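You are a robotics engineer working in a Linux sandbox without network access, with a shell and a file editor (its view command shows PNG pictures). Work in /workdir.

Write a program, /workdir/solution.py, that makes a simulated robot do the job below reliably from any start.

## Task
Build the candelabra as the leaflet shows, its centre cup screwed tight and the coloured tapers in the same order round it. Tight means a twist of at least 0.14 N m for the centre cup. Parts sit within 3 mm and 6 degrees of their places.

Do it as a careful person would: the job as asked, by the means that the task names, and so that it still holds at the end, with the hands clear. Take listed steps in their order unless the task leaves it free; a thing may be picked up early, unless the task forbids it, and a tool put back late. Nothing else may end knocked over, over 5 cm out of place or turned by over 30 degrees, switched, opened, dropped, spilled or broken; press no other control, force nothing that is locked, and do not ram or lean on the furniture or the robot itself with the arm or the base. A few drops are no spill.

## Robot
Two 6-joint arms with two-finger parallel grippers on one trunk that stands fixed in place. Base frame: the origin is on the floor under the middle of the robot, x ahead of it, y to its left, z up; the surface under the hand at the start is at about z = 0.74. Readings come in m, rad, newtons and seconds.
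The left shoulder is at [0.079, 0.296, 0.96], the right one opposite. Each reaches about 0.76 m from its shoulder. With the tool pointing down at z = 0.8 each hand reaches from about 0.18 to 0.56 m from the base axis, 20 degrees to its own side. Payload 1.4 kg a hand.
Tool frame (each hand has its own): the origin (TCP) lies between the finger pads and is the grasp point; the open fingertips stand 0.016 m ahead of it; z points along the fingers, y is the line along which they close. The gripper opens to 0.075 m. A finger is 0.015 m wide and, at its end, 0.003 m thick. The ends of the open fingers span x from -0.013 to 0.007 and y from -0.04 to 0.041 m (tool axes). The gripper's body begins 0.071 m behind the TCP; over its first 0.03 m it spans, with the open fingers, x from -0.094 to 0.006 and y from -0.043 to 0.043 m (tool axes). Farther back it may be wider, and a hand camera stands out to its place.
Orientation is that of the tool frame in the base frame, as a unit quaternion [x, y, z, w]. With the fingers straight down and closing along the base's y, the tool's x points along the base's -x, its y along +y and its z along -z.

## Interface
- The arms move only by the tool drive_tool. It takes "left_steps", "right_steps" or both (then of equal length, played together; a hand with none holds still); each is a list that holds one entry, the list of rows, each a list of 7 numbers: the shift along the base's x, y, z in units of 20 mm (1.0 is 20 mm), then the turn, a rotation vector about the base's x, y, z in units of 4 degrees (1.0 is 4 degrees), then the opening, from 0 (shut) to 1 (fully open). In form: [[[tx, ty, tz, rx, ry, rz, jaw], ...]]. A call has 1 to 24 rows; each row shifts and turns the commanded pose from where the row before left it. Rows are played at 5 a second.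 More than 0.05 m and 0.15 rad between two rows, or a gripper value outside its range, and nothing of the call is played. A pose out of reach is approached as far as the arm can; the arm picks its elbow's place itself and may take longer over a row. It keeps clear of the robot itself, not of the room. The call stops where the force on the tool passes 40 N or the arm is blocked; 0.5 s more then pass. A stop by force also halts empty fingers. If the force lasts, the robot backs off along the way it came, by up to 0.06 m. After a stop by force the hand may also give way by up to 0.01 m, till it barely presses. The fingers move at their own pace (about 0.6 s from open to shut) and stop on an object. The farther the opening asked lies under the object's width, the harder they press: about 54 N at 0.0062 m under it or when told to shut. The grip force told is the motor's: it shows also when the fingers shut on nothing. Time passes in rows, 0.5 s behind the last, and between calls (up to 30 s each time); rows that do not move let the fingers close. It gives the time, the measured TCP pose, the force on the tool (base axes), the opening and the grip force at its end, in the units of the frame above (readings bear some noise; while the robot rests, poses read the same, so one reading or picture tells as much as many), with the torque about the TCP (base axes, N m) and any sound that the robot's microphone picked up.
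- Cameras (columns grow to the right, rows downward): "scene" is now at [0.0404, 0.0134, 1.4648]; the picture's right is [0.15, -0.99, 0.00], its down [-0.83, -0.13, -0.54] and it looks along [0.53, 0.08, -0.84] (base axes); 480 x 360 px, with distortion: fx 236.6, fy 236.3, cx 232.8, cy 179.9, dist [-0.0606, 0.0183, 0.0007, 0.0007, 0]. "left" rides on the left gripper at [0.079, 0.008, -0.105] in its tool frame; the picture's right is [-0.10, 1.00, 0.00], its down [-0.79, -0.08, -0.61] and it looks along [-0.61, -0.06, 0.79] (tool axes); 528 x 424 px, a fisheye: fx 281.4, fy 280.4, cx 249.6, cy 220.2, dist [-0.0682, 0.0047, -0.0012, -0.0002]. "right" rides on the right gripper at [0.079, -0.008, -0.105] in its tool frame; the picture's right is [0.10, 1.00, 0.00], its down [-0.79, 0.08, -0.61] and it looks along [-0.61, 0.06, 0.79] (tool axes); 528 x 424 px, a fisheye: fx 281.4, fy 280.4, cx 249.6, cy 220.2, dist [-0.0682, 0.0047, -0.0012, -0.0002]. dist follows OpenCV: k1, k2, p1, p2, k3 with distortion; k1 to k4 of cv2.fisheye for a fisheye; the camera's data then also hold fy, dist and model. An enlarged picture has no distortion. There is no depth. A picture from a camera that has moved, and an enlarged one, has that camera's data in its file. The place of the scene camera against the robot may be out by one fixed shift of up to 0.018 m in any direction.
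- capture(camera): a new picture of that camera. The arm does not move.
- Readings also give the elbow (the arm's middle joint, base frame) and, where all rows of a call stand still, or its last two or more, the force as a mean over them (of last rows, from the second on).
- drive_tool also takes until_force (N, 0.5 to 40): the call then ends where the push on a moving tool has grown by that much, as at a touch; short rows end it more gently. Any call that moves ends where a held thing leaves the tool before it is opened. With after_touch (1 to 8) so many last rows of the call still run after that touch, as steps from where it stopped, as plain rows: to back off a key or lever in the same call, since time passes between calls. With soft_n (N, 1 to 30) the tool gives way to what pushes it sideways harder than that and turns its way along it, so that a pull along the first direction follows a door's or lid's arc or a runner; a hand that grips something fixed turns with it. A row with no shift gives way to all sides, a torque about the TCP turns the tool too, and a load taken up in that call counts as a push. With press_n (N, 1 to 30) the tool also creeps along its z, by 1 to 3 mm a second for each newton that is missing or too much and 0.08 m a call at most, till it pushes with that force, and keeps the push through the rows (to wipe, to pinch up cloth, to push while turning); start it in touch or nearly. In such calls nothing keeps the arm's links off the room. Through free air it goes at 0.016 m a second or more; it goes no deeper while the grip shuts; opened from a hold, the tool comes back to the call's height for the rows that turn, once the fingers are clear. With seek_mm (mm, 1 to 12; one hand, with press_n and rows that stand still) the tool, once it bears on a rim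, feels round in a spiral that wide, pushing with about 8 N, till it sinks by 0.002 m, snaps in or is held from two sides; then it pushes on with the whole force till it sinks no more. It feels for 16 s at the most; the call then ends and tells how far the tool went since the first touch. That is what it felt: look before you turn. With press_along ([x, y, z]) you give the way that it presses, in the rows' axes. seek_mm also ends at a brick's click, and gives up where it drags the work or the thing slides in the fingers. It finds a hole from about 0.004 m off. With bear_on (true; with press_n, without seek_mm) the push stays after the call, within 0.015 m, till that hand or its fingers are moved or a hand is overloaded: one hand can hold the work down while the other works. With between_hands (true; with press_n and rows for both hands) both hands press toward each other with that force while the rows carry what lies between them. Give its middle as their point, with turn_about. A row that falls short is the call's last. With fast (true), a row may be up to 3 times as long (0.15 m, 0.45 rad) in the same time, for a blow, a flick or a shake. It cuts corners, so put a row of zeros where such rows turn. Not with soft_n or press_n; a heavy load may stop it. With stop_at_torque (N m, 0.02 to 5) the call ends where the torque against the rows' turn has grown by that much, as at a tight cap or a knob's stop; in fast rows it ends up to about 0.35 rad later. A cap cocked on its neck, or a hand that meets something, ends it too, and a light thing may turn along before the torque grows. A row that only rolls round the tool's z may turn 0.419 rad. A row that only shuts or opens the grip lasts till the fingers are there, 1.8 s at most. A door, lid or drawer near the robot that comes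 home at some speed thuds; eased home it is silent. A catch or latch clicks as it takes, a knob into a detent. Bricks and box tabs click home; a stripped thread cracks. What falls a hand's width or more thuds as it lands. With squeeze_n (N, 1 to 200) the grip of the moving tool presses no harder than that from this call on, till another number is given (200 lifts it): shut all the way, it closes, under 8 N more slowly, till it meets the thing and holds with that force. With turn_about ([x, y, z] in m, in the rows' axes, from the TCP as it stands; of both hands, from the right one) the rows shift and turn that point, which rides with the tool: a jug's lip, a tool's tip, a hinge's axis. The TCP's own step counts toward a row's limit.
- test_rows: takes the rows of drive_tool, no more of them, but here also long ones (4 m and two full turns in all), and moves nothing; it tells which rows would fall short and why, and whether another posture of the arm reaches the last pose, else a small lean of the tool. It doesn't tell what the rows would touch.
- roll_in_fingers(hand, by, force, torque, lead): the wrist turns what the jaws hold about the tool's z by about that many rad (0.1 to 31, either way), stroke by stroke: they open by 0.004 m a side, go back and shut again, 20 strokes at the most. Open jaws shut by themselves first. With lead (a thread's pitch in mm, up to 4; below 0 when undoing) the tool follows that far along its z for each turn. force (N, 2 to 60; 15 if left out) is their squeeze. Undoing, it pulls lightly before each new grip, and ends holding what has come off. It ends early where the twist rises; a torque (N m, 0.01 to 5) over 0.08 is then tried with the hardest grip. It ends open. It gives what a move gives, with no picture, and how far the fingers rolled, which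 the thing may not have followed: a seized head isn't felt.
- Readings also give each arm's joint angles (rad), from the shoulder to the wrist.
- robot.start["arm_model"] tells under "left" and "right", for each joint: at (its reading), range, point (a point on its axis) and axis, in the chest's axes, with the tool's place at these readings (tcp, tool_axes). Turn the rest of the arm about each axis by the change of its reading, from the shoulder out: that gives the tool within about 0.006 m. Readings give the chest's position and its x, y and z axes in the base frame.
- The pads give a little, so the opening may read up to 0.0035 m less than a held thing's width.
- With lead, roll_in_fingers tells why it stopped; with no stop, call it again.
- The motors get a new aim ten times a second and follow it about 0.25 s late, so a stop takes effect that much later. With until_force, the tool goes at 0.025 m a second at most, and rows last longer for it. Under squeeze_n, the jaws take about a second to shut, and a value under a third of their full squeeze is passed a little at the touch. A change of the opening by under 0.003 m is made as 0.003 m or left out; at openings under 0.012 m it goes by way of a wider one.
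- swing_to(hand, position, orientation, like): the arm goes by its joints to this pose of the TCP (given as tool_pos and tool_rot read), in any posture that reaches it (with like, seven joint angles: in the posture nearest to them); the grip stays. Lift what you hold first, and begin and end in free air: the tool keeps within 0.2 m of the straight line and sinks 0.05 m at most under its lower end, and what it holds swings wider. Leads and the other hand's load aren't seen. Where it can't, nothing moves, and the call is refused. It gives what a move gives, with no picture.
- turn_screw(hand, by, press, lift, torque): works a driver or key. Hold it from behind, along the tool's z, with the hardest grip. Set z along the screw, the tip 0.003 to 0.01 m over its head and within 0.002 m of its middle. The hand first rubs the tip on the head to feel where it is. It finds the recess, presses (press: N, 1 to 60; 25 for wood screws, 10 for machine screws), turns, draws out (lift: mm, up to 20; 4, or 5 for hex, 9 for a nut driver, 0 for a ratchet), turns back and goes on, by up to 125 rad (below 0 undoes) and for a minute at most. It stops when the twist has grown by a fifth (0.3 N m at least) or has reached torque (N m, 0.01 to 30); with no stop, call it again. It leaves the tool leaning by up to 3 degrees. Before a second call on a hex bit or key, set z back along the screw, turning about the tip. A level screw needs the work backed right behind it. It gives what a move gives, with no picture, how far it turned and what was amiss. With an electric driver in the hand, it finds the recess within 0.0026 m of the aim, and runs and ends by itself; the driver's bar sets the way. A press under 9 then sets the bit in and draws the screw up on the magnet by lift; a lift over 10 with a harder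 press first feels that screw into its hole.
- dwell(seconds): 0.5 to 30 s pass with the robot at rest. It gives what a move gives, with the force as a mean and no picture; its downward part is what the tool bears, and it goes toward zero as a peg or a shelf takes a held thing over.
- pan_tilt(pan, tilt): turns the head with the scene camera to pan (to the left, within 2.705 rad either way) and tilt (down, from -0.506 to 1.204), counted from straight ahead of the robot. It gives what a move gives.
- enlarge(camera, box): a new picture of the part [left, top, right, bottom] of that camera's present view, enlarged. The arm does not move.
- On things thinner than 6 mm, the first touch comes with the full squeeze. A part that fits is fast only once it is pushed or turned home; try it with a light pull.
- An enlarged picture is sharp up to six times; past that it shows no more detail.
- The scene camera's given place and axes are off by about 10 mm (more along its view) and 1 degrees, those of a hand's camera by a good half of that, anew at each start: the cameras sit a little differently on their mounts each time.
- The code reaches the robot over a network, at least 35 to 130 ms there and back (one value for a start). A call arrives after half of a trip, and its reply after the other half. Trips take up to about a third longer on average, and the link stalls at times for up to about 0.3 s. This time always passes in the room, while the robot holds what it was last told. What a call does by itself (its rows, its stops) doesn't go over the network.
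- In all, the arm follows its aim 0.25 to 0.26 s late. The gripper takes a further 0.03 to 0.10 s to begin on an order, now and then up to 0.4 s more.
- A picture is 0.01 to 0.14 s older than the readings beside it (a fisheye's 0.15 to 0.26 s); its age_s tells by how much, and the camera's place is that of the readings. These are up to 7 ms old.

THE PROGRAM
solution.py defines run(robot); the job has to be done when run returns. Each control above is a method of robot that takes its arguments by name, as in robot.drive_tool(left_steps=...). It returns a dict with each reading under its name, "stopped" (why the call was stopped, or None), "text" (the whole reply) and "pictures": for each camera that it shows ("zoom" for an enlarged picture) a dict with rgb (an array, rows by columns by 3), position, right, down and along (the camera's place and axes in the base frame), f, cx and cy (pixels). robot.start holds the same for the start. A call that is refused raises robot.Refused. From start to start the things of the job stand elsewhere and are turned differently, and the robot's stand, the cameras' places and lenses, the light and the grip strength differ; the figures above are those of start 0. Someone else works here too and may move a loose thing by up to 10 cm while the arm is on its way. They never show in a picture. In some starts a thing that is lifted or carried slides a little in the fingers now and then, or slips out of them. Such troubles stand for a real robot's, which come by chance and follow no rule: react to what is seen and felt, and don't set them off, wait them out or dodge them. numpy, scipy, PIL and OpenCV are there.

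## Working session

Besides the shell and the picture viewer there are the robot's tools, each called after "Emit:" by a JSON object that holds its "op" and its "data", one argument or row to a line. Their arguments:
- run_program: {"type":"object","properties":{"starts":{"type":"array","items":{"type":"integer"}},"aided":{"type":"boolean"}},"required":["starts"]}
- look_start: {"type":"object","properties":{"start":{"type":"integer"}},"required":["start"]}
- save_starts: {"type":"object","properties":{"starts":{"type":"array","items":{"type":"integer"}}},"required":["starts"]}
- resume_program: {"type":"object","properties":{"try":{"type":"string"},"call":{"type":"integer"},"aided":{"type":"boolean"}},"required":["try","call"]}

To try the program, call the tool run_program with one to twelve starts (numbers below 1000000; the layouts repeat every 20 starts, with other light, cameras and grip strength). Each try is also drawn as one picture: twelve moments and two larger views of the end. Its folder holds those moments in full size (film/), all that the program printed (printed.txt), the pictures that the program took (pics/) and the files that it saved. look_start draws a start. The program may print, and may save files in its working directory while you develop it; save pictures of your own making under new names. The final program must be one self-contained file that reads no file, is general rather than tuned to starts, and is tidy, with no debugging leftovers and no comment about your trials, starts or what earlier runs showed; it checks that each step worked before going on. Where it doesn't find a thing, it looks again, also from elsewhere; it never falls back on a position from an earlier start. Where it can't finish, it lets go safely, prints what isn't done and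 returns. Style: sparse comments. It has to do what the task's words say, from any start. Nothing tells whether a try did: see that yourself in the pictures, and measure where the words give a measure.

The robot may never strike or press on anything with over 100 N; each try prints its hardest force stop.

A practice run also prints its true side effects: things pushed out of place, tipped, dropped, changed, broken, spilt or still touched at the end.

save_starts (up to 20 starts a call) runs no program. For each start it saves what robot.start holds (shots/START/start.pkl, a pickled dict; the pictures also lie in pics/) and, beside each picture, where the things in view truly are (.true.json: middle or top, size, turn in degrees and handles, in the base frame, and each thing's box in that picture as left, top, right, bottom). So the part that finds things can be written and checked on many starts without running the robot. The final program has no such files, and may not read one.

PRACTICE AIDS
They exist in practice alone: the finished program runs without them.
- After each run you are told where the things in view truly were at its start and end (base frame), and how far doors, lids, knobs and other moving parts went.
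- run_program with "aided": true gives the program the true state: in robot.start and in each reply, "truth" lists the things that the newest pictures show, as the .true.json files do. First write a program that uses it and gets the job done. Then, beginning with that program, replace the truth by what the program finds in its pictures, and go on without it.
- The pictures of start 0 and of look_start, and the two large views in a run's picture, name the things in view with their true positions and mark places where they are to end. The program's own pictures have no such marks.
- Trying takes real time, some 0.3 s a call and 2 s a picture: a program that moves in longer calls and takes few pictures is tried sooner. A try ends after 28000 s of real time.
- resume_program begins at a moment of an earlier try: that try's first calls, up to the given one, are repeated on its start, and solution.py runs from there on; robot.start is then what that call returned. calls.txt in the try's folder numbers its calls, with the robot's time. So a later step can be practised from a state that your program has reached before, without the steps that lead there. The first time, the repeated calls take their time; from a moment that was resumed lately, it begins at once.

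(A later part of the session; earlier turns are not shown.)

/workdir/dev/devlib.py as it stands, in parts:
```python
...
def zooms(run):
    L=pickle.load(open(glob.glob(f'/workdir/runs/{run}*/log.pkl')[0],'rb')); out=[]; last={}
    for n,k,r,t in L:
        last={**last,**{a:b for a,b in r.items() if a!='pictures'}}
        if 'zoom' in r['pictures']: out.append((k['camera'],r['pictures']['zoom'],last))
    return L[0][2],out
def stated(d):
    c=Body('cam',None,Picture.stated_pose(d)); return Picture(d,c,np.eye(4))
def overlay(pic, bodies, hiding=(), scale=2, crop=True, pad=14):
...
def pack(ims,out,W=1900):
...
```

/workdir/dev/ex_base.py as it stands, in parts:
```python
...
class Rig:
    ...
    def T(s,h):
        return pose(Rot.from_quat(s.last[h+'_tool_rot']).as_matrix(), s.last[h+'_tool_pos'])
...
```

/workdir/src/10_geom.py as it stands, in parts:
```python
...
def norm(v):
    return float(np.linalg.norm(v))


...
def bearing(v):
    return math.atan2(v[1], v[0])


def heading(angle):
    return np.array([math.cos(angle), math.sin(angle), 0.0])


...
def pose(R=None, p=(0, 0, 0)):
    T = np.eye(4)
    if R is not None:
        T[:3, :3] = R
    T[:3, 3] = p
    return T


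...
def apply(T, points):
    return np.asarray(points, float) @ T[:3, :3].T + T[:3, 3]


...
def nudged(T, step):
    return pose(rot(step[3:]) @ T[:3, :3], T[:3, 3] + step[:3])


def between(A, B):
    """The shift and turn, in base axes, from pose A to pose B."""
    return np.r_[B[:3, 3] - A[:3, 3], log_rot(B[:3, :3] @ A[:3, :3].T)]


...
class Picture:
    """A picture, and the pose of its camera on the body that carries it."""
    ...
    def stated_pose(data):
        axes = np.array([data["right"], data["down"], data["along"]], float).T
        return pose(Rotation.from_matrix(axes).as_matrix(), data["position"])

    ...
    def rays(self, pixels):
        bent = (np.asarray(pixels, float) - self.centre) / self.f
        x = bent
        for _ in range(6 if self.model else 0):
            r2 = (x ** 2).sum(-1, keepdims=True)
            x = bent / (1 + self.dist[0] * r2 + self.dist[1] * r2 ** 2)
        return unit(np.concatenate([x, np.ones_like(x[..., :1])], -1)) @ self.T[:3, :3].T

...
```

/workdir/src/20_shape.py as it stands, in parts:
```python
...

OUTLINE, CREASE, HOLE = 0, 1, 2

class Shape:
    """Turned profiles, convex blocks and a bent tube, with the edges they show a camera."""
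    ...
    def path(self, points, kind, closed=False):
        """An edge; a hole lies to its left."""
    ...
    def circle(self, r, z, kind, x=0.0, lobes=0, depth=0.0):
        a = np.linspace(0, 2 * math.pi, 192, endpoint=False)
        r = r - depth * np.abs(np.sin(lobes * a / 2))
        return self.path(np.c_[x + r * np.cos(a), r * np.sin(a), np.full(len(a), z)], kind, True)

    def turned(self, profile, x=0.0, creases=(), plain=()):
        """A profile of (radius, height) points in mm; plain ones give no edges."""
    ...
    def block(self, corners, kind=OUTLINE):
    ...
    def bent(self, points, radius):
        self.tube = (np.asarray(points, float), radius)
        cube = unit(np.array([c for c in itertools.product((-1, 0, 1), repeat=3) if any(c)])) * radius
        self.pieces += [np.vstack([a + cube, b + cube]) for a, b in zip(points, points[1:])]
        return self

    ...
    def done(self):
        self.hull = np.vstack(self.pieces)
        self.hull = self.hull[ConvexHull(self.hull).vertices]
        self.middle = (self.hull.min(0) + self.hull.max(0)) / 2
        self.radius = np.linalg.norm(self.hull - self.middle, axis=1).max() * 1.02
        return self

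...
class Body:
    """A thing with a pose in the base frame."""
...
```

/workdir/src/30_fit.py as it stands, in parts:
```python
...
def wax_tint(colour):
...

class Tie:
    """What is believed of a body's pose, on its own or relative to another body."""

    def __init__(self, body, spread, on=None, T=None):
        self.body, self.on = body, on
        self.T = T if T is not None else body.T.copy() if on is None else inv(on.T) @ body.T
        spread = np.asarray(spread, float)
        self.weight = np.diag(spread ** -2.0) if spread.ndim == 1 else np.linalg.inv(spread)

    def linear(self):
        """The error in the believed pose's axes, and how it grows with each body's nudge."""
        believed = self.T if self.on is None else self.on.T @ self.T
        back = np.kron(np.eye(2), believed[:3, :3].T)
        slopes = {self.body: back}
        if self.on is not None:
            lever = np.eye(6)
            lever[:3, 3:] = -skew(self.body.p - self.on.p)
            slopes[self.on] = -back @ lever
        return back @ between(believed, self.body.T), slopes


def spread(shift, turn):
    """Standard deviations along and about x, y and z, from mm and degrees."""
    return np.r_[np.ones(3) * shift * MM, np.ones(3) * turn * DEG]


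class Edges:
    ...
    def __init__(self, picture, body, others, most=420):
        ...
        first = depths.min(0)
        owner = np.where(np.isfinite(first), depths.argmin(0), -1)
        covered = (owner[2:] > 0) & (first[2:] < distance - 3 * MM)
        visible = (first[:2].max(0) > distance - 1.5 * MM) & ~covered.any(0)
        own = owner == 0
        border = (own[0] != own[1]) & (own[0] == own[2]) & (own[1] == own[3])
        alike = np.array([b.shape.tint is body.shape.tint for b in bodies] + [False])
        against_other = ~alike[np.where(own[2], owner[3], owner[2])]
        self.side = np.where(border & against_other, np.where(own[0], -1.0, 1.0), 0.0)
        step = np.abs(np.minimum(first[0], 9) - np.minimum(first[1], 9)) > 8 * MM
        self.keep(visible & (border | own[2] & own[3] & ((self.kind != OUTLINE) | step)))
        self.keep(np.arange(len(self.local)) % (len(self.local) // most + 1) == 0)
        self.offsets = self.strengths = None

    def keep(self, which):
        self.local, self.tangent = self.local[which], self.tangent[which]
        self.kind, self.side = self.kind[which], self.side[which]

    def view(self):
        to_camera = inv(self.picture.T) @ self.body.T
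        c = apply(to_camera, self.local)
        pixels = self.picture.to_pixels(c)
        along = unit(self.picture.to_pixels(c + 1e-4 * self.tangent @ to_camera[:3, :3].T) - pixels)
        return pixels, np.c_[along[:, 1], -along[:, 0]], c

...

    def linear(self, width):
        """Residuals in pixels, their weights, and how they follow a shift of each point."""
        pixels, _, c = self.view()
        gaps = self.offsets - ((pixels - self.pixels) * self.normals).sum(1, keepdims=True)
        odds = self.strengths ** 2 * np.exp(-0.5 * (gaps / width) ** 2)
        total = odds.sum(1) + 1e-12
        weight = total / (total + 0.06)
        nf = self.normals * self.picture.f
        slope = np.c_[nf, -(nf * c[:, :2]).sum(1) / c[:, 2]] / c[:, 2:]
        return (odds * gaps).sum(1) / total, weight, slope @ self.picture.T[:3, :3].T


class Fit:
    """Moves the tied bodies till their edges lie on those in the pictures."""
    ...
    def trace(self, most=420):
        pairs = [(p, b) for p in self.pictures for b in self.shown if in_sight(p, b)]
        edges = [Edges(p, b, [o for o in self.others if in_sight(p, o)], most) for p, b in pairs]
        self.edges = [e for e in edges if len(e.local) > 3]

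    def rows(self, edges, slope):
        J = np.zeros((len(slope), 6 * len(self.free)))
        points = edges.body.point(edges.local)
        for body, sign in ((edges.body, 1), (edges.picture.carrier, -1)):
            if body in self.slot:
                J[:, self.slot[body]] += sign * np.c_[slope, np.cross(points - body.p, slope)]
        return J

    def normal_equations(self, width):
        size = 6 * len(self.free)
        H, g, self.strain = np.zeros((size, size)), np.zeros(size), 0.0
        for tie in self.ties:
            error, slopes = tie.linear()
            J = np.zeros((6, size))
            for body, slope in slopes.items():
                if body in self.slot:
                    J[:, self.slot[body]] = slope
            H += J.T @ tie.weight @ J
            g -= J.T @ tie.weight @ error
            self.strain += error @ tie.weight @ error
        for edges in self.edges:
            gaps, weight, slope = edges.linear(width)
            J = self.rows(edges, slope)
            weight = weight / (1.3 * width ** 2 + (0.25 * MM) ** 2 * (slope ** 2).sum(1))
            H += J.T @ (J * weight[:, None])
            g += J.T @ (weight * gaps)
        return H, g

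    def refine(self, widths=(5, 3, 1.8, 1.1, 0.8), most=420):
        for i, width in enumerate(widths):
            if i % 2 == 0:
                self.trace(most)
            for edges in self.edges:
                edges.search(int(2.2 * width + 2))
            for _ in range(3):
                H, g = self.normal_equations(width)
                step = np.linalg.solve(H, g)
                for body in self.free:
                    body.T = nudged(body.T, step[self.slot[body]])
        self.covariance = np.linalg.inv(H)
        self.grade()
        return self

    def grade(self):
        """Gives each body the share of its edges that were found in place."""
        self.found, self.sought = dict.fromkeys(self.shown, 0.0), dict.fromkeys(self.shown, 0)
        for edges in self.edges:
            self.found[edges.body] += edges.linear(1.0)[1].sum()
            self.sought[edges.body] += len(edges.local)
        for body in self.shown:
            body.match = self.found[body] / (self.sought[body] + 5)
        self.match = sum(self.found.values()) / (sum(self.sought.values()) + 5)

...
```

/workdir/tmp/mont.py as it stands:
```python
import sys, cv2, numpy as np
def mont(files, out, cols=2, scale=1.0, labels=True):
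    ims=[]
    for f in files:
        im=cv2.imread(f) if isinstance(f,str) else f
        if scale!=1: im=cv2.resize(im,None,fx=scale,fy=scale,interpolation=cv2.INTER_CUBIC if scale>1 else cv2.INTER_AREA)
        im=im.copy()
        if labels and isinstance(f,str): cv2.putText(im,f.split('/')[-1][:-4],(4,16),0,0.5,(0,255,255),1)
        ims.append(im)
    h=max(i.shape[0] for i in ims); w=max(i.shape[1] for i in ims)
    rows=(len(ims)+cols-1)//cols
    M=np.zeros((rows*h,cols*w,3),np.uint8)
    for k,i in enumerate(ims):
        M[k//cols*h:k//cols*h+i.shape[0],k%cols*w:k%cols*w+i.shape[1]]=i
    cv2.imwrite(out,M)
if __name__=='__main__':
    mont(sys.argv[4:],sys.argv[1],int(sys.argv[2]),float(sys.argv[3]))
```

View /workdir/tmp/a.png

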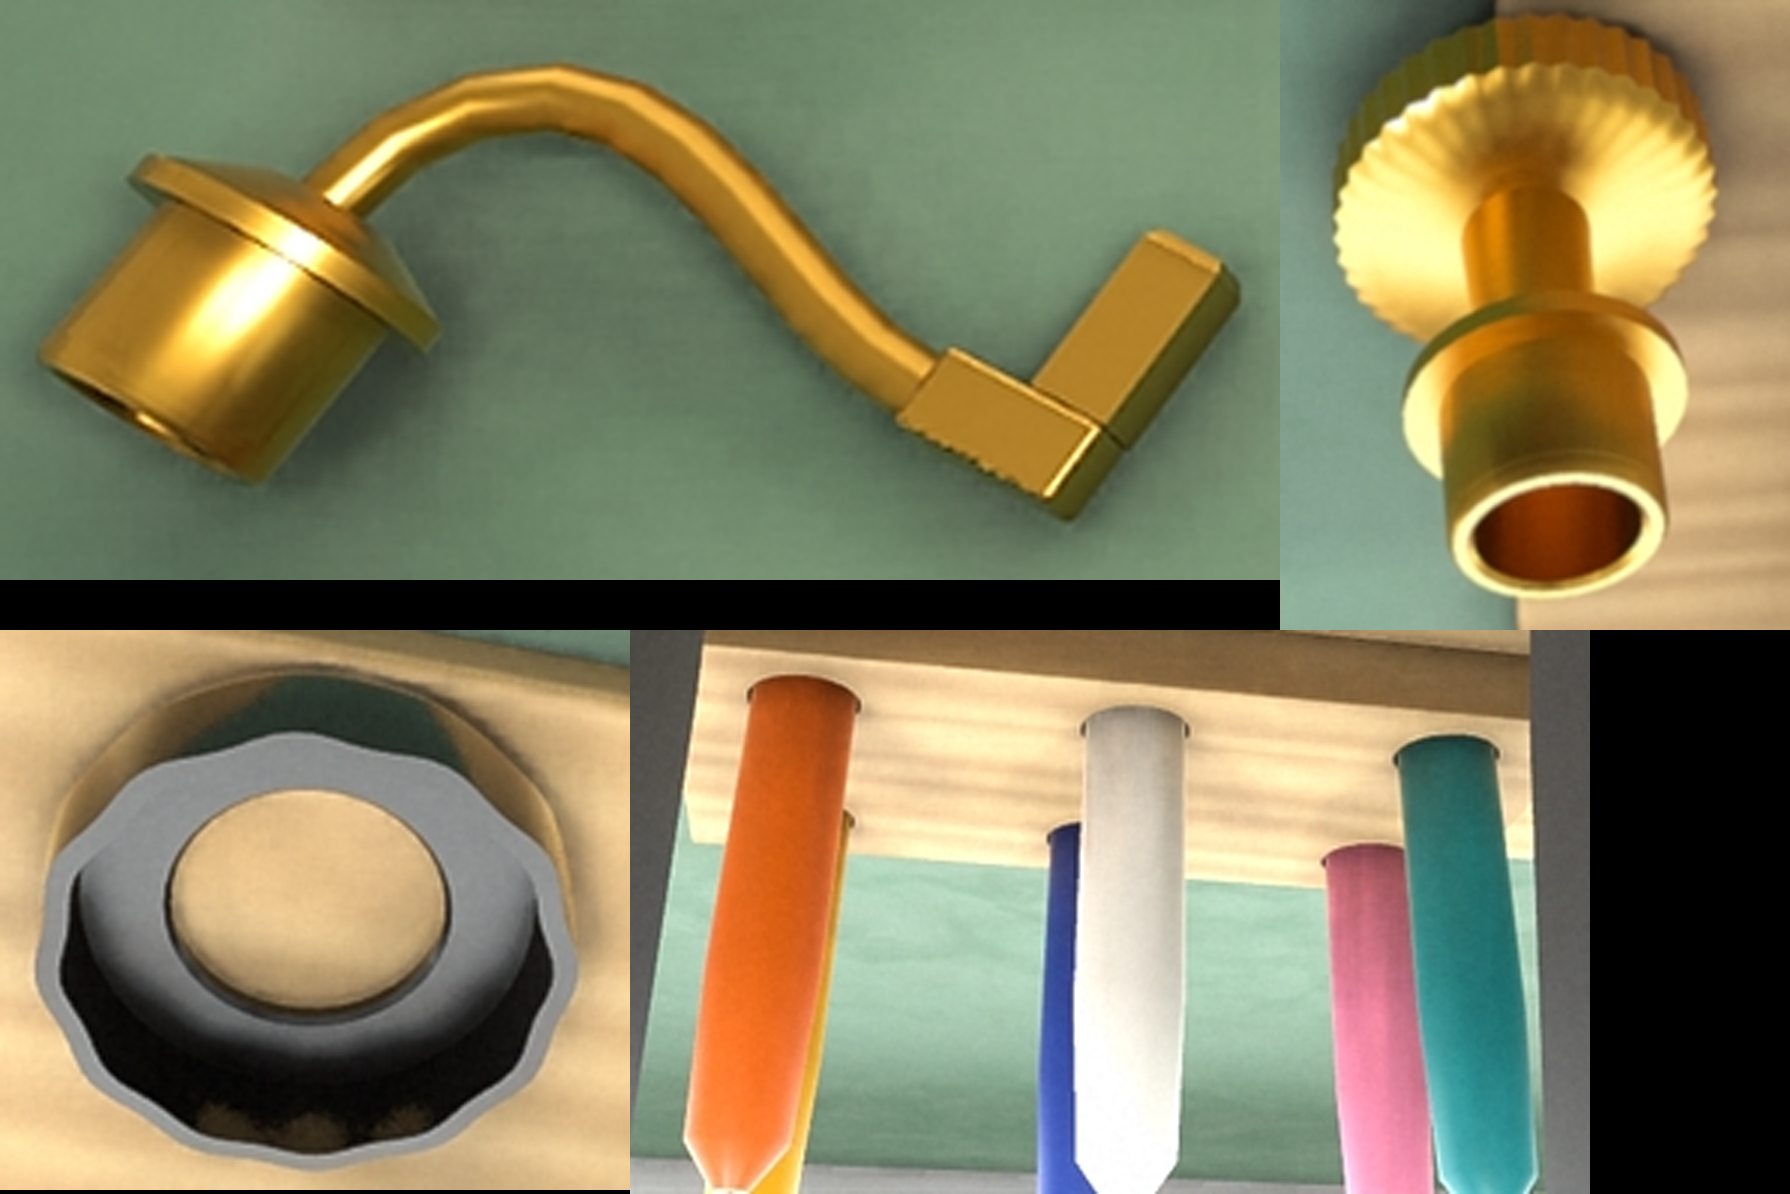

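```bash
cd /workdir; cat > tmp/t.py <<'E'
exec(open('/workdir/dev/devlib.py').read())
s,Z=zooms('005_start7'); P=stated(Z[4][1])
yaw=71*DEG; a=7.7*DEG
ex=heading(yaw)*math.cos(a)+UP*math.sin(a); ez=heading(yaw+90*DEG); n=np.cross(ex,ez)
c=np.array([0.278,0.438,0.753])
def bp(pts,off):
    px=(np.array(pts,float)+0.5)/4-0.5+80; r=P.rays(px); e=P.T[:3,3]
    t=((c+off*n-e)@n)/(r@n); X=e+r*t[:,None]-c
    return np.c_[X@ex,X@ez]*1000
blk=bp([(948,350),(1100,425),(1048,498),(898,420)],.005); ten=bp([(1032,388),(1148,237),(1228,272),(1105,428)],.005)
o=(ten[0]+ten[3])/2
print(blk-o,ten-o)
print((bp([(915,382),(860,345),(800,292),(745,220),(690,150),(630,113),(555,98),(475,107),(400,140),(332,197)],0)-o).round(1).tolist())
print(bp([(135,185),(433,345),(40,357),(255,485),(155,155),(440,325)],0)-o)
E
python3 tmp/t.py
```

```text
[[16.0898  0.6489]
 [-4.3356  0.0013]
 [-4.6889  9.3042]
 [15.6319  9.6028]] [[  5.0448  -0.0295]
 [  5.0917 -20.1409]
 [ -5.4571 -20.8795]
 [ -5.0448   0.0295]]
[[19.2, 4.7], [27.4, 4.0], [37.4, 2.1], [48.4, -1.9], [59.4, -5.7], [68.3, -6.2], [76.9, -3.8], [84.0, 1.2], [88.6, 8.1], [90.5, 16.8]]
[[110.4606  25.5585]
 [ 68.7404  25.3054]
 [105.2654  45.7027]
 [ 74.5897  46.5231]
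 [111.0528  21.8096]
 [ 69.666   23.1406]]
```

```bash
cd /workdir; python3 - <<'E'
p='src/30_fit.py'; s=open(p).read()
s=s.replace('''    def linear(self, width):
        """Residuals''','''    def votes(self, shifts):
        """How well the edges fit the picture under each shift, given in double pixels."""
        pixels, normals, _ = self.view()
        total = np.zeros(shifts.shape[:-1], np.float32)
        for tint, sign in ((self.body.shape.tint, self.side), (darkness, 1.0 * (self.kind == HOLE))):
            used = np.flatnonzero(sign)[::len(sign) // 130 + 1]
            if len(used):
                field = slopes_of(self.picture, tint)
                at = np.rint((pixels[used] - 0.5) / 2).astype(int)[:, None, None] + shifts
                met = field[np.clip(at[..., 1], 0, len(field) - 1), np.clip(at[..., 0], 0, field.shape[1] - 1)]
                way = (normals[used] * sign[used, None]).astype(np.float32)[:, None, None]
                total += (np.maximum((met * way).sum(-1), 0) ** 2).sum(0) * (len(sign) // 130 + 1)
        return total

    def linear(self, width):
        """Residuals''')
s=s.replace('''class Tie:''','''def darkness(rgb):
    return -0.55 * np.log(rgb.sum(-1) + 60)


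def slopes_of(picture, tint):
    """Where a tint rises in a picture, at half size, as vectors of length under one."""
    if tint not in picture.layers:
        small = cv2.resize(picture.rgb, None, fx=0.5, fy=0.5, interpolation=cv2.INTER_AREA)
        level = cv2.GaussianBlur(tint(small.astype(np.float32)).astype(np.float32), (0, 0), 1.3)
        field = np.dstack(np.gradient(level)[::-1])
        field /= np.linalg.norm(field, axis=-1, keepdims=True) + 0.035
        field[[0, -1]] = field[:, [0, -1]] = 0
        picture.layers[tint] = field
    return picture.layers[tint]


def peaks_of(score, count, apart):
    top = np.argwhere(score >= cv2.dilate(score, np.ones((apart, apart), np.uint8)))
    return top[np.argsort(-score[tuple(top.T)])[:count]]


class Tie:''')
s=s.replace('''    def grade(self):''','''    def poses(self):
        return [b.T.copy() for b in self.free]

    def restore(self, poses):
        for body, T in zip(self.free, poses):
            body.T = T.copy()

    def merit(self):
        return self.match - 0.002 * self.strain

    def seek(self, picture, group, reach, tries=3):
        """Looks for a group of bodies up to reach pixels from where they are believed to be."""
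        self.trace(260)
        wanted = [e for e in self.edges if e.picture is picture and e.body in group]
        if not wanted:
            return self
        steps = np.arange(-int(reach / 2), int(reach / 2) + 1)
        shifts = np.dstack(np.meshgrid(steps, steps))
        score = sum(e.votes(shifts) for e in wanted) * np.exp(-0.9 * (shifts ** 2).sum(-1) / reach ** 2)
        peaks = peaks_of(score.astype(np.float32), tries, 7)
        peaks = [k for k in peaks if score[tuple(k)] >= 0.72 * score[tuple(peaks[0])]]
        start, results = self.poses(), []
        for peak in peaks:
            self.restore(start)
            self.edges = wanted
            for edges in wanted:
                edges.pixels, edges.normals, _ = edges.view()
                edges.offsets = edges.normals @ (2.0 * shifts[tuple(peak)])[:, None]
                edges.strengths = np.full(edges.offsets.shape, 1.0)
            self.descend(reach, 8)
            self.refine((5, 3, 1.6), 200)
            results.append((self.merit(), self.poses()))
        self.restore(max(results, key=lambda r: r[0])[1])
        return self

    def grade(self):''')
s=s.replace('''            for _ in range(3):
                H, g = self.normal_equations(width)
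                step = np.linalg.solve(H, g)
                for body in self.free:
                    body.T = nudged(body.T, step[self.slot[body]])
        self.covariance = np.linalg.inv(H)
''','''            self.descend(width, width)
''')
s=s.replace('''    def refine(self,''','''    def descend(self, width, noise):
        for _ in range(3):
            H, g = self.normal_equations(width, noise)
            step = np.linalg.solve(H, g)
            for body in self.free:
                body.T = nudged(body.T, step[self.slot[body]])
        self.covariance = np.linalg.inv(H)

    def refine(self,''')
s=s.replace("def normal_equations(self, width):","def normal_equations(self, width, noise):").replace("1.3 * width ** 2 +","1.3 * noise ** 2 +")
open(p,'w').write(s)
E
cat > dev/params.py <<'E'
def arm_shape(q):
    s=Shape(brass_tint); t=q['ten']; x=q['cx']
    s.block(np.array([[a*w,b*w,z] for a in(-1,1) for b in(-1,1) for w,z in((t,0),(t,-q['tl']+1),(t-1,-q['tl']))])*MM)
    s.box((-q['b0'],-q['bw'],0),(q['b1'],q['bw'],q['bh']))
    pts=[[14,0,q['tz0']]]+[[tx,0,q['tz%d'%(i+1)]] for i,tx in enumerate((22,30,39,49,59,68,76))]+[[q['tx1'],0,1.2],[q['tx2'],0,8],[q['tx3'],0,18]]
    s.bent(np.array(pts)*MM,q['tr']*MM)
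    s.turned([(0,q['cz']),(5,q['cz']),(q['fr']-0.5,q['f0']),(q['fr'],q['f0']+0.4),(q['fr'],q['f1']),(q['r0'],q['f1']),(q['r1'],q['top']-0.6),(q['r1']-0.6,q['top']),(q['ri']+0.5,q['top']),(q['ri'],q['top']-0.5),(q['ri'],28),(0,28)],x*MM,plain=(5,8,9,10))
    s.circle(q['ri']*MM,(q['top']-0.4)*MM,HOLE,x*MM)
    return s.done()
ARMQ=dict(ten=5,tl=20,b0=5,bw=5,b1=16,bh=10,tz0=5,tz1=4.6,tz2=3.6,tz3=1.5,tz4=-2,tz5=-5.5,tz6=-6.2,tz7=-4,tx1=83,tx2=87.5,tx3=89,tr=4,cx=88.7,cz=17,fr=18.5,f0=22,f1=25,r0=14,r1=14,top=46,ri=11)
def foot_shape(q):
    s=Shape(brass_tint)
    s.turned([(q['sr'],q['sz']),(q['sr'],q['sz']+1.5),(10,q['sz']+10),(10,40),(q['kr'],q['kz']),(q['kr'],q['h0']),(q['hr'],q['h0']),(q['hr'],q['h1']),(q['br'],q['h1']),(q['br'],q['bz']),(q['tr'],q['bz']),(q['tr'],q['tz']-0.7),(q['tr']-0.7,q['tz']),(0,q['tz'])],creases=(7,9),plain=(1,2,3,4,5,8,10))
    for k in range(5):
        R=rot(k*72*DEG*UP); w=q['sw']
        s.path(np.array([[q['so']+a*w,b*w,q['h1']] for a,b in((1,1),(-1,1),(-1,-1),(1,-1))])*MM@R.T,HOLE,True)
    s.turned([(75,0),(75,q['mz']),(q['mr'],q['sz']),(0,q['sz'])],plain=(0,1,2))
    s.circle(.075,q['mz']*MM,CREASE); s.circle(q['mr']*MM,q['sz']*MM,CREASE)
    return s.done()
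FOOTQ=dict(sr=26,sz=18,kr=14,kz=50,hr=32.3,h0=60,h1=88,br=8.5,bz=98,tr=4,tz=108,so=20,sw=5.3,mz=16,mr=73)
def cup_shape(q):
    s=Shape(brass_tint)
    s.turned([(0,0),(q['dr'],0),(q['dr'],q['d1']),(q['sr'],q['d2']),(q['sr'],q['cz']),(q['fr']-0.5,q['f0']),(q['fr'],q['f0']+0.4),(q['fr'],q['f1']),(q['r0'],q['f1']),(q['r1'],q['top']-0.6),(q['r1']-0.6,q['top']),(q['ri']+0.5,q['top']),(q['ri'],q['top']-0.5),(q['ri'],q['top']-18),(0,q['top']-18)],plain=(3,8,11,12,13))
    s.circle(q['ri']*MM,(q['top']-0.4)*MM,HOLE)
    return s.done()
CUPQ=dict(dr=27,d1=10,d2=14,sr=8,cz=38,fr=18.5,f0=43,f1=46,r0=14,r1=14,top=67,ri=11)
def dish_shape(q):
    s=Shape(black_tint)
    s.turned([(q['hr'],0),(q['r0'],0),(q['r1']-0.7,q['h']),(q['r1']-3,q['h']),(q['r0']-2,q['fl']),(q['hr'],q['fl']),(q['hr'],0)],plain=(2,3,4,6))
    s.circle(q['r1']*MM,q['h']*MM,CREASE,0,12,q['dep']*MM)
    s.circle(q['r2']*MM,q['h']*MM,HOLE,0,12,q['dep']*MM)
    return s.done()
DISHQ=dict(hr=15,r0=26,r1=28,r2=25.5,h=13,fl=2,dep=1.4)
def taper_shape(q,tint):
    s=Shape(tint)
    s.turned([(0,0),(q['r0']-1,0),(q['r0'],1.5),(q['r0'],q['z1']),(q['r2'],q['z2']),(q['r3'],q['z3']),(0,q['z3'])])
    return s.done()
TAPQ=dict(r0=10.5,z1=55,r2=8,z2=100,r3=2.5,z3=108)
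def adjust(fits, make, q, names, rounds=4, prior=1.5, widths=(3,2,1.2,1,0.8,0.8,.8,.8)):
    """fits: list of (Fit, [bodies using the shape])"""
    from scipy.spatial import cKDTree
    q=dict(q); q0=dict(q)
    for it in range(rounds):
        base=make(q); pert=[make({**q,n:q[n]+1e-3}) for n in names]
        A=np.eye(len(names))/prior**2; b=np.array([(q0[n]-q[n]) for n in names])/prior**2; w_=widths[it]
        for F,bs in fits:
            for x in bs:
                tint=x.shape.tint; x.shape=make(q); x.shape.tint=tint
            F.refine((w_*1.5,w_),900)
            H,g=F.normal_equations(w_,w_); C=np.zeros((len(g),len(names)))
            for e in F.edges:
                if e.body not in bs: continue
                eye=apply(inv(e.body.T),e.picture.T[:3,3]); r0=base.edges(eye)[:,:3]
                d,idx=cKDTree(r0).query(e.local); gaps,w,slope=e.linear(w_)
                w=w*(d<3e-4)/(1.3*w_**2+(0.25*MM)**2*(slope**2).sum(1)); S=np.zeros((len(gaps),len(names)))
                for j,p in enumerate(pert):
                    r1=p.edges(eye)[:,:3]; dd=r1[cKDTree(r1).query(r0[idx])[1]]-r0[idx] if len(r1)!=len(r0) else (r1-r0)[idx]
                    dd[np.linalg.norm(dd,axis=1)>2e-5]=0
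                    S[:,j]=((dd@e.body.T[:3,:3].T)*slope).sum(1)/1e-3
                J=F.rows(e,slope); C+=J.T@(S*w[:,None]); A+=S.T@(S*w[:,None]); b+=S.T@(w*gaps)
            K=np.linalg.solve(H,C); A-=C.T@K; b-=K.T@g
        st=np.linalg.solve(A,b)
        for n,s in zip(names,st): q[n]+=s
    sd=np.sqrt(np.diag(np.linalg.inv(A)))
    print(' '.join('%s=%.2f(%.2f)'%(n,q[n],s) for n,s in zip(names,sd))); print('match',[round(F.match,2) for F,_ in fits])
    return q
E
cat > tmp/t.py <<'E'
exec(open('/workdir/dev/devlib.py').read()); exec(open('/workdir/dev/params.py').read())
fits=[]
for st in (7,12,13,14):
    s,Z=zooms('005_start%d'%st); P=stated(Z[1][1]); t=[t for t in s['truth'] if 'foot' in t['name']][0]
    best=None
    for yo in (0,18,36,54):
        b=Body('f',foot_shape(FOOTQ),pose(rot((t['yaw']+yo)*DEG*UP),t['centre'][:2]+[0.74]))
        F=Fit([P],[b],[Tie(b,spread(20,np.array([1,1,10])))]); t0=time.time(); F.seek(P,[b],70); F.refine()
        if best is None or F.match>best[0].match: best=(F,[b])
    b=best[1][0]; print(st,b.p,np.degrees(bearing(b.T[:3,0]))-t['yaw'],best[0].match,time.time()-t0); fits.append(best)
s,Z=zooms('006_start2')
for i in (11,12,13):
    P=stated(Z[i][1]); P.carrier.T=nudged(P.carrier.T,np.r_[-0.008*P.T[:3,0]*0,-3*DEG*P.T[:3,0]*-1+2*DEG*P.T[:3,1]])
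    b=Body('f',foot_shape(FOOTQ),pose(rot((27+np.degrees(bearing(fits[0][1][0].T[:3,0]))-33)*DEG*UP),[0.497,0.048,0.74]))
    F=Fit([P],[b],[Tie(P.carrier,spread(15,4))]); F.seek(P,[b],110,5); F.refine((12,8,5,3,2,1)); fits.append((F,[b])); print(F.match)
q=adjust(fits,foot_shape,FOOTQ,[n for n in FOOTQ if n not in('kr','kz','tz')],6,3,(4,3,2,1.2,1,1))
pack([overlay(F.pictures[0],b,scale=1.5) for F,b in fits[1:3]+fits[4:6]],'tmp/a.png')
pickle.dump(q,open('tmp/footq.pkl','wb'))
E
python3 tmp/t.py
```

```text
7 [0.5062 0.1188 0.7476] 18.087690144790294 0.5705968040043707 0.05026650428771973
12 [ 0.4935 -0.0318  0.7367] 17.53593924738368 0.5420829122247371 0.04757857322692871
13 [0.4814 0.1378 0.7369] -342.16916843733804 0.5669724400828772 0.04736185073852539
14 [0.503  0.0019 0.7389] 17.933465356107718 0.5713445721562446 0.05300402641296387
0.4912017779351208
0.411276535745559
0.40308642906255077
sr=26.33(0.49) sz=24.45(0.14) hr=32.51(0.03) h0=64.15(0.13) h1=88.17(0.12) br=9.11(0.05) bz=98.80(0.13) tr=3.60(0.07) so=20.27(0.04) sw=5.10(0.03) mz=19.58(0.17) mr=72.80(0.04)
match [np.float64(0.66), np.float64(0.63), np.float64(0.65), np.float64(0.64), np.float64(0.61), np.float64(0.62), np.float64(0.59)]
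```

View /workdir/tmp/a.png

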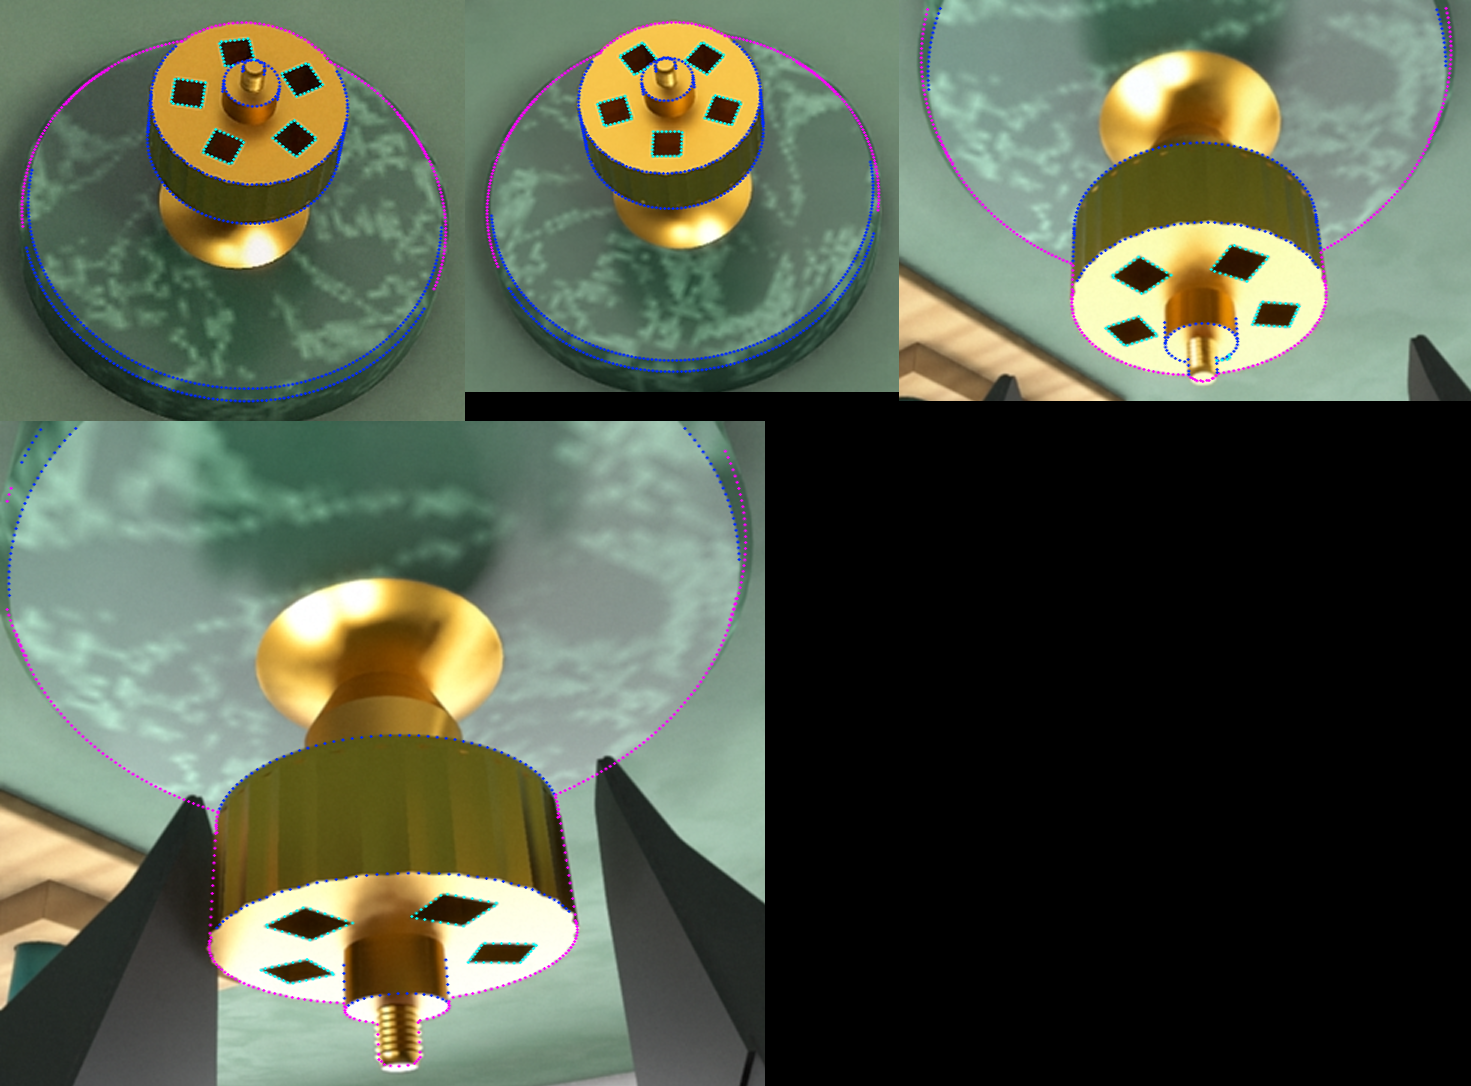

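```bash
cd /workdir; python3 - <<'E'
p='src/20_shape.py'; s=open(p).read()
s=s.replace("OUTLINE, CREASE, HOLE = 0, 1, 2","OUTLINE, CREASE, HOLE, FAINT = range(4)")
open(p,'w').write(s)
p='src/30_fit.py'; s=open(p).read()
s=s.replace("self.side = np.where(border & against_other,","self.side = np.where(border & against_other & (self.kind != FAINT),")
s=s.replace("        self.keep(visible & (border | own[2] & own[3] & ((self.kind != OUTLINE) | step)))","        inner = own[2] & own[3] & ((self.kind != OUTLINE) | step)\n        self.keep(visible & (border | inner | (self.kind == FAINT)))")
open(p,'w').write(s)
p='dev/params.py'; s=open(p).read()
s=s.replace("""    s.turned([(75,0),(75,q['mz']),(q['mr'],q['sz']),(0,q['sz'])],plain=(0,1,2))
    s.circle(.075,q['mz']*MM,CREASE); s.circle(q['mr']*MM,q['sz']*MM,CREASE)
""","""    s.circle(q['mr']*MM,q['mz']*MM,FAINT)
""").replace("(q['sr'],q['sz']),(q['sr'],q['sz']+1.5),(10,q['sz']+10)","(q['sr'],q['sz']),(q['sr']-1,q['sz']+.5),(10,q['sz']+10)")
s=s.replace("FOOTQ=dict(sr=26,sz=18,kr=14,kz=50,hr=32.3,h0=60,h1=88,br=8.5,bz=98,tr=4,tz=108,so=20,sw=5.3,mz=16,mr=73)","FOOTQ=dict(sr=26,sz=23,kr=14,kz=50,hr=32.5,h0=63,h1=87,br=9,bz=97.7,tr=3.6,tz=108,so=20.2,sw=5.1,mz=23,mr=72.8)")
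open(p,'w').write(s)
E
cat > dev/calib.py <<'E'
exec(open('/workdir/dev/devlib.py').read()); exec(open('/workdir/dev/params.py').read())
WAX={'blue':(35,55,150),'pink':(215,105,145),'orange':(220,90,20),'yellow':(220,155,20),'teal':(20,125,125),'white':(200,200,195)}
def truth_bodies(tr,Q):
    B=[]
    for t in tr:
        n=t['name']; c=np.array(t['centre']); y=t['yaw']*DEG
        if 'foot' in n: b=Body('foot',foot_shape(Q['foot']),pose(rot((y+18*DEG)*UP),[c[0],c[1],0.74])); tie=Tie(b,spread(np.array([.3,.3,.05]),np.array([.05,.05,.5])))
        elif 'arm' in n and t['tilt']==3:
            R=rot(y*UP)@rot(3*DEG*EY); b=Body('arm',arm_shape(Q['arm']),pose(R,c-R@[.051,0,.013])); tie=Tie(b,spread(.6,1))
        elif 'dish' in n and t['tilt']==0: b=Body('dish',dish_shape(Q['dish']),pose(rot((y+Q['dy']*DEG)*UP),[c[0],c[1],0.748])); tie=Tie(b,spread(np.array([.3,.3,.2]),np.array([.1,.1,1])))
        elif 'taper' in n: b=Body('taper',taper_shape(Q['taper'],wax_tint(WAX[n.split()[0]])),pose(None,[c[0],c[1],0.749])); tie=Tie(b,spread(np.array([.3,.3,.2]),.3))
        else: continue
        B.append((b,tie))
    return B
E
cat > tmp/t.py <<'E'
exec(open('/workdir/dev/calib.py').read())
Q=dict(foot=FOOTQ,arm=ARMQ,dish=DISHQ,taper=TAPQ,dy=0); fits=[]; s2,Z2=zooms('006_start2')
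for st in (7,12,13,14):
    s,Z=zooms('005_start%d'%st); cam=Body('cam',None,Picture.stated_pose(Z[0][1]))
    P=[Picture(z[1],cam,np.eye(4)) for z in (Z[1],Z[2],Z[3],Z[-1])]
    B=truth_bodies(s['truth'],Q); bs=[b for b,_ in B]; T0=cam.T.copy()
    F=Fit(P,bs,[Tie(cam,spread(15,1))]+[t for _,t in B]); F.seek(P[0],bs[:1],70); F.refine((12,8,6,4,3,2,1)); print(st,F.match,F.strain,between(T0,cam.T)*[1e3,1e3,1e3,57,57,57]); fits.append(F)
hand=[]
for i,name,rv in ((11,'foot',0),(12,'foot',0),(13,'foot',0),(9,'arm',0),(10,'arm',0),(16,'dish',0),(17,'taper',0)):
    P=stated(Z2[i][1]); B=truth_bodies(s2['truth'],Q); bs=[b for b,_ in B if (b.name=='foot')==(name=='foot')]
    if i<16: P.carrier.T=nudged(P.carrier.T,np.r_[0,0,0,3*DEG*P.T[:3,0]+2*DEG*P.T[:3,1]])
    if name=='foot': bs=bs[:1]
    F=Fit([P],bs,[Tie(P.carrier,spread(15,4))]+[t for b,t in B if b in bs and name!='foot']); F.seek(P,bs,110,5); F.refine((12,8,5,3,2,1)); hand.append(F); print(i,F.match,F.strain)
def sel(n,l): return [(F,[b for b in F.shown if b.name==n]) for F in l if any(b.name==n and F.sought[b] for b in F.shown)]
for rep in range(2):
  Q['foot']=adjust(sel('foot',fits+hand),foot_shape,Q['foot'],[n for n in FOOTQ if n not in('kr','kz')],3,2,(2,1.2,1))
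  Q['arm']=adjust(sel('arm',fits+hand),arm_shape,Q['arm'],[n for n in ARMQ if n not in('tl','ten','cz')],3,1,(2,1.2,1))
  Q['dish']=adjust(sel('dish',fits+hand),dish_shape,Q['dish'],[n for n in DISHQ],3,1,(2,1.2,1))
  Q['taper']=adjust(sel('taper',fits+hand),lambda q:taper_shape(q,None),Q['taper'],[n for n in TAPQ],3,3,(2,1.2,1))
pickle.dump(Q,open('tmp/Q.pkl','wb'))
pack([overlay(fits[1].pictures[3],fits[1].shown,scale=2),overlay(fits[1].pictures[2],fits[1].shown,scale=2.5),overlay(hand[5].pictures[0],hand[5].shown,scale=1.7),overlay(hand[3].pictures[0],hand[3].shown,scale=2.5)],'tmp/a.png')
E
python3 tmp/t.py | sed 's/np.float64//g'
```

```text
7 0.7332664224508297 81.38600200693823 [ -2.6919  -7.818  -15.8085   0.8297   0.3889  -0.1939]
12 0.7275881592801251 85.82246528074428 [  2.9108 -12.8458  -2.7868   0.6429   0.4104   0.6346]
13 0.7347485865364723 99.1266355205137 [11.0783 -6.7283  2.1845 -0.403   1.084   0.4316]
14 0.7305666788533774 68.04165546654694 [16.5848 -3.0055 -1.3851  1.2999  0.5945  0.6357]
11 0.7296710316324097 1.2818027155714449
12 0.709546701564146 1.2860170486655498
13 0.690112075642029 1.1758621068165054
9 0.6918866209497239 32.06231402962994
10 0.5764467334149644 8.730533580340316
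16 0.6224137404568012 14.398462051419656
17 0.5949499420842073 13.359750334290391
sr=26.08(0.03) sz=24.73(0.28) hr=32.15(0.03) h0=64.13(0.27) h1=87.99(0.26) br=9.01(0.05) bz=98.54(0.26) tr=3.42(0.06) tz=108.65(0.28) so=20.05(0.04) sw=5.04(0.02) mz=24.86(0.28) mr=72.18(0.04)
match [(0.73), (0.73), (0.74), (0.73), (0.74), (0.72), (0.71)]
b0=3.99(0.10) bw=4.64(0.06) b1=16.14(0.10) bh=9.79(0.17) tz0=5.37(0.40) tz1=4.58(0.18) tz2=3.54(0.17) tz3=1.08(0.17) tz4=-2.20(0.18) tz5=-5.16(0.20) tz6=-5.73(0.23) tz7=-3.49(0.30) tx1=82.90(0.37) tx2=86.86(0.41) tx3=89.00(1.00) tr=3.58(0.02) cx=88.69(0.15) fr=18.42(0.03) f0=22.00(0.21) f1=25.66(0.23) r0=14.20(0.08) r1=13.51(0.03) top=45.19(0.20) ri=10.81(0.03)
match [(0.74), (0.73), (0.75), (0.73), (0.7), (0.58)]
hr=14.17(0.03) r0=26.36(0.04) r1=27.61(0.05) r2=25.39(0.06) h=11.15(0.07) fl=0.71(0.12) dep=0.91(0.07)
match [(0.75), (0.73), (0.76), (0.73), (0.64), (0.6)]
r0=10.13(0.03) z1=56.92(0.34) r2=9.19(0.05) z2=98.02(0.17) r3=2.24(0.34) z3=106.68(0.42)
match [(0.75), (0.74), (0.76), (0.74), (0.64), (0.61)]
sr=26.03(0.03) sz=24.42(0.28) hr=32.07(0.03) h0=63.75(0.27) h1=87.56(0.26) br=9.00(0.05) bz=98.08(0.26) tr=3.38(0.06) tz=108.15(0.28) so=20.00(0.04) sw=5.02(0.02) mz=24.53(0.28) mr=72.03(0.04)
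match [(0.75), (0.74), (0.76), (0.74), (0.74), (0.72), (0.71)]
b0=4.00(0.10) bw=4.68(0.06) b1=16.04(0.10) bh=9.62(0.16) tz0=5.45(0.40) tz1=4.31(0.18) tz2=3.31(0.17) tz3=0.93(0.17) tz4=-2.37(0.18) tz5=-5.27(0.20) tz6=-5.82(0.23) tz7=-3.37(0.30) tx1=82.72(0.37) tx2=86.68(0.40) tx3=89.00(1.00) tr=3.53(0.02) cx=88.48(0.15) fr=18.39(0.03) f0=21.96(0.21) f1=25.70(0.23) r0=14.24(0.08) r1=13.43(0.03) top=45.12(0.20) ri=10.81(0.03)
match [(0.75), (0.74), (0.76), (0.74), (0.7), (0.58)]
hr=14.04(0.02) r0=26.50(0.04) r1=27.48(0.05) r2=25.34(0.07) h=10.72(0.06) fl=0.02(0.08) dep=0.87(0.07)
match [(0.75), (0.74), (0.76), (0.74), (0.64), (0.62)]
r0=10.12(0.02) z1=58.46(0.33) r2=9.17(0.05) z2=97.13(0.17) r3=1.72(0.31) z3=106.41(0.38)
match [(0.75), (0.74), (0.76), (0.74), (0.64), (0.62)]
```

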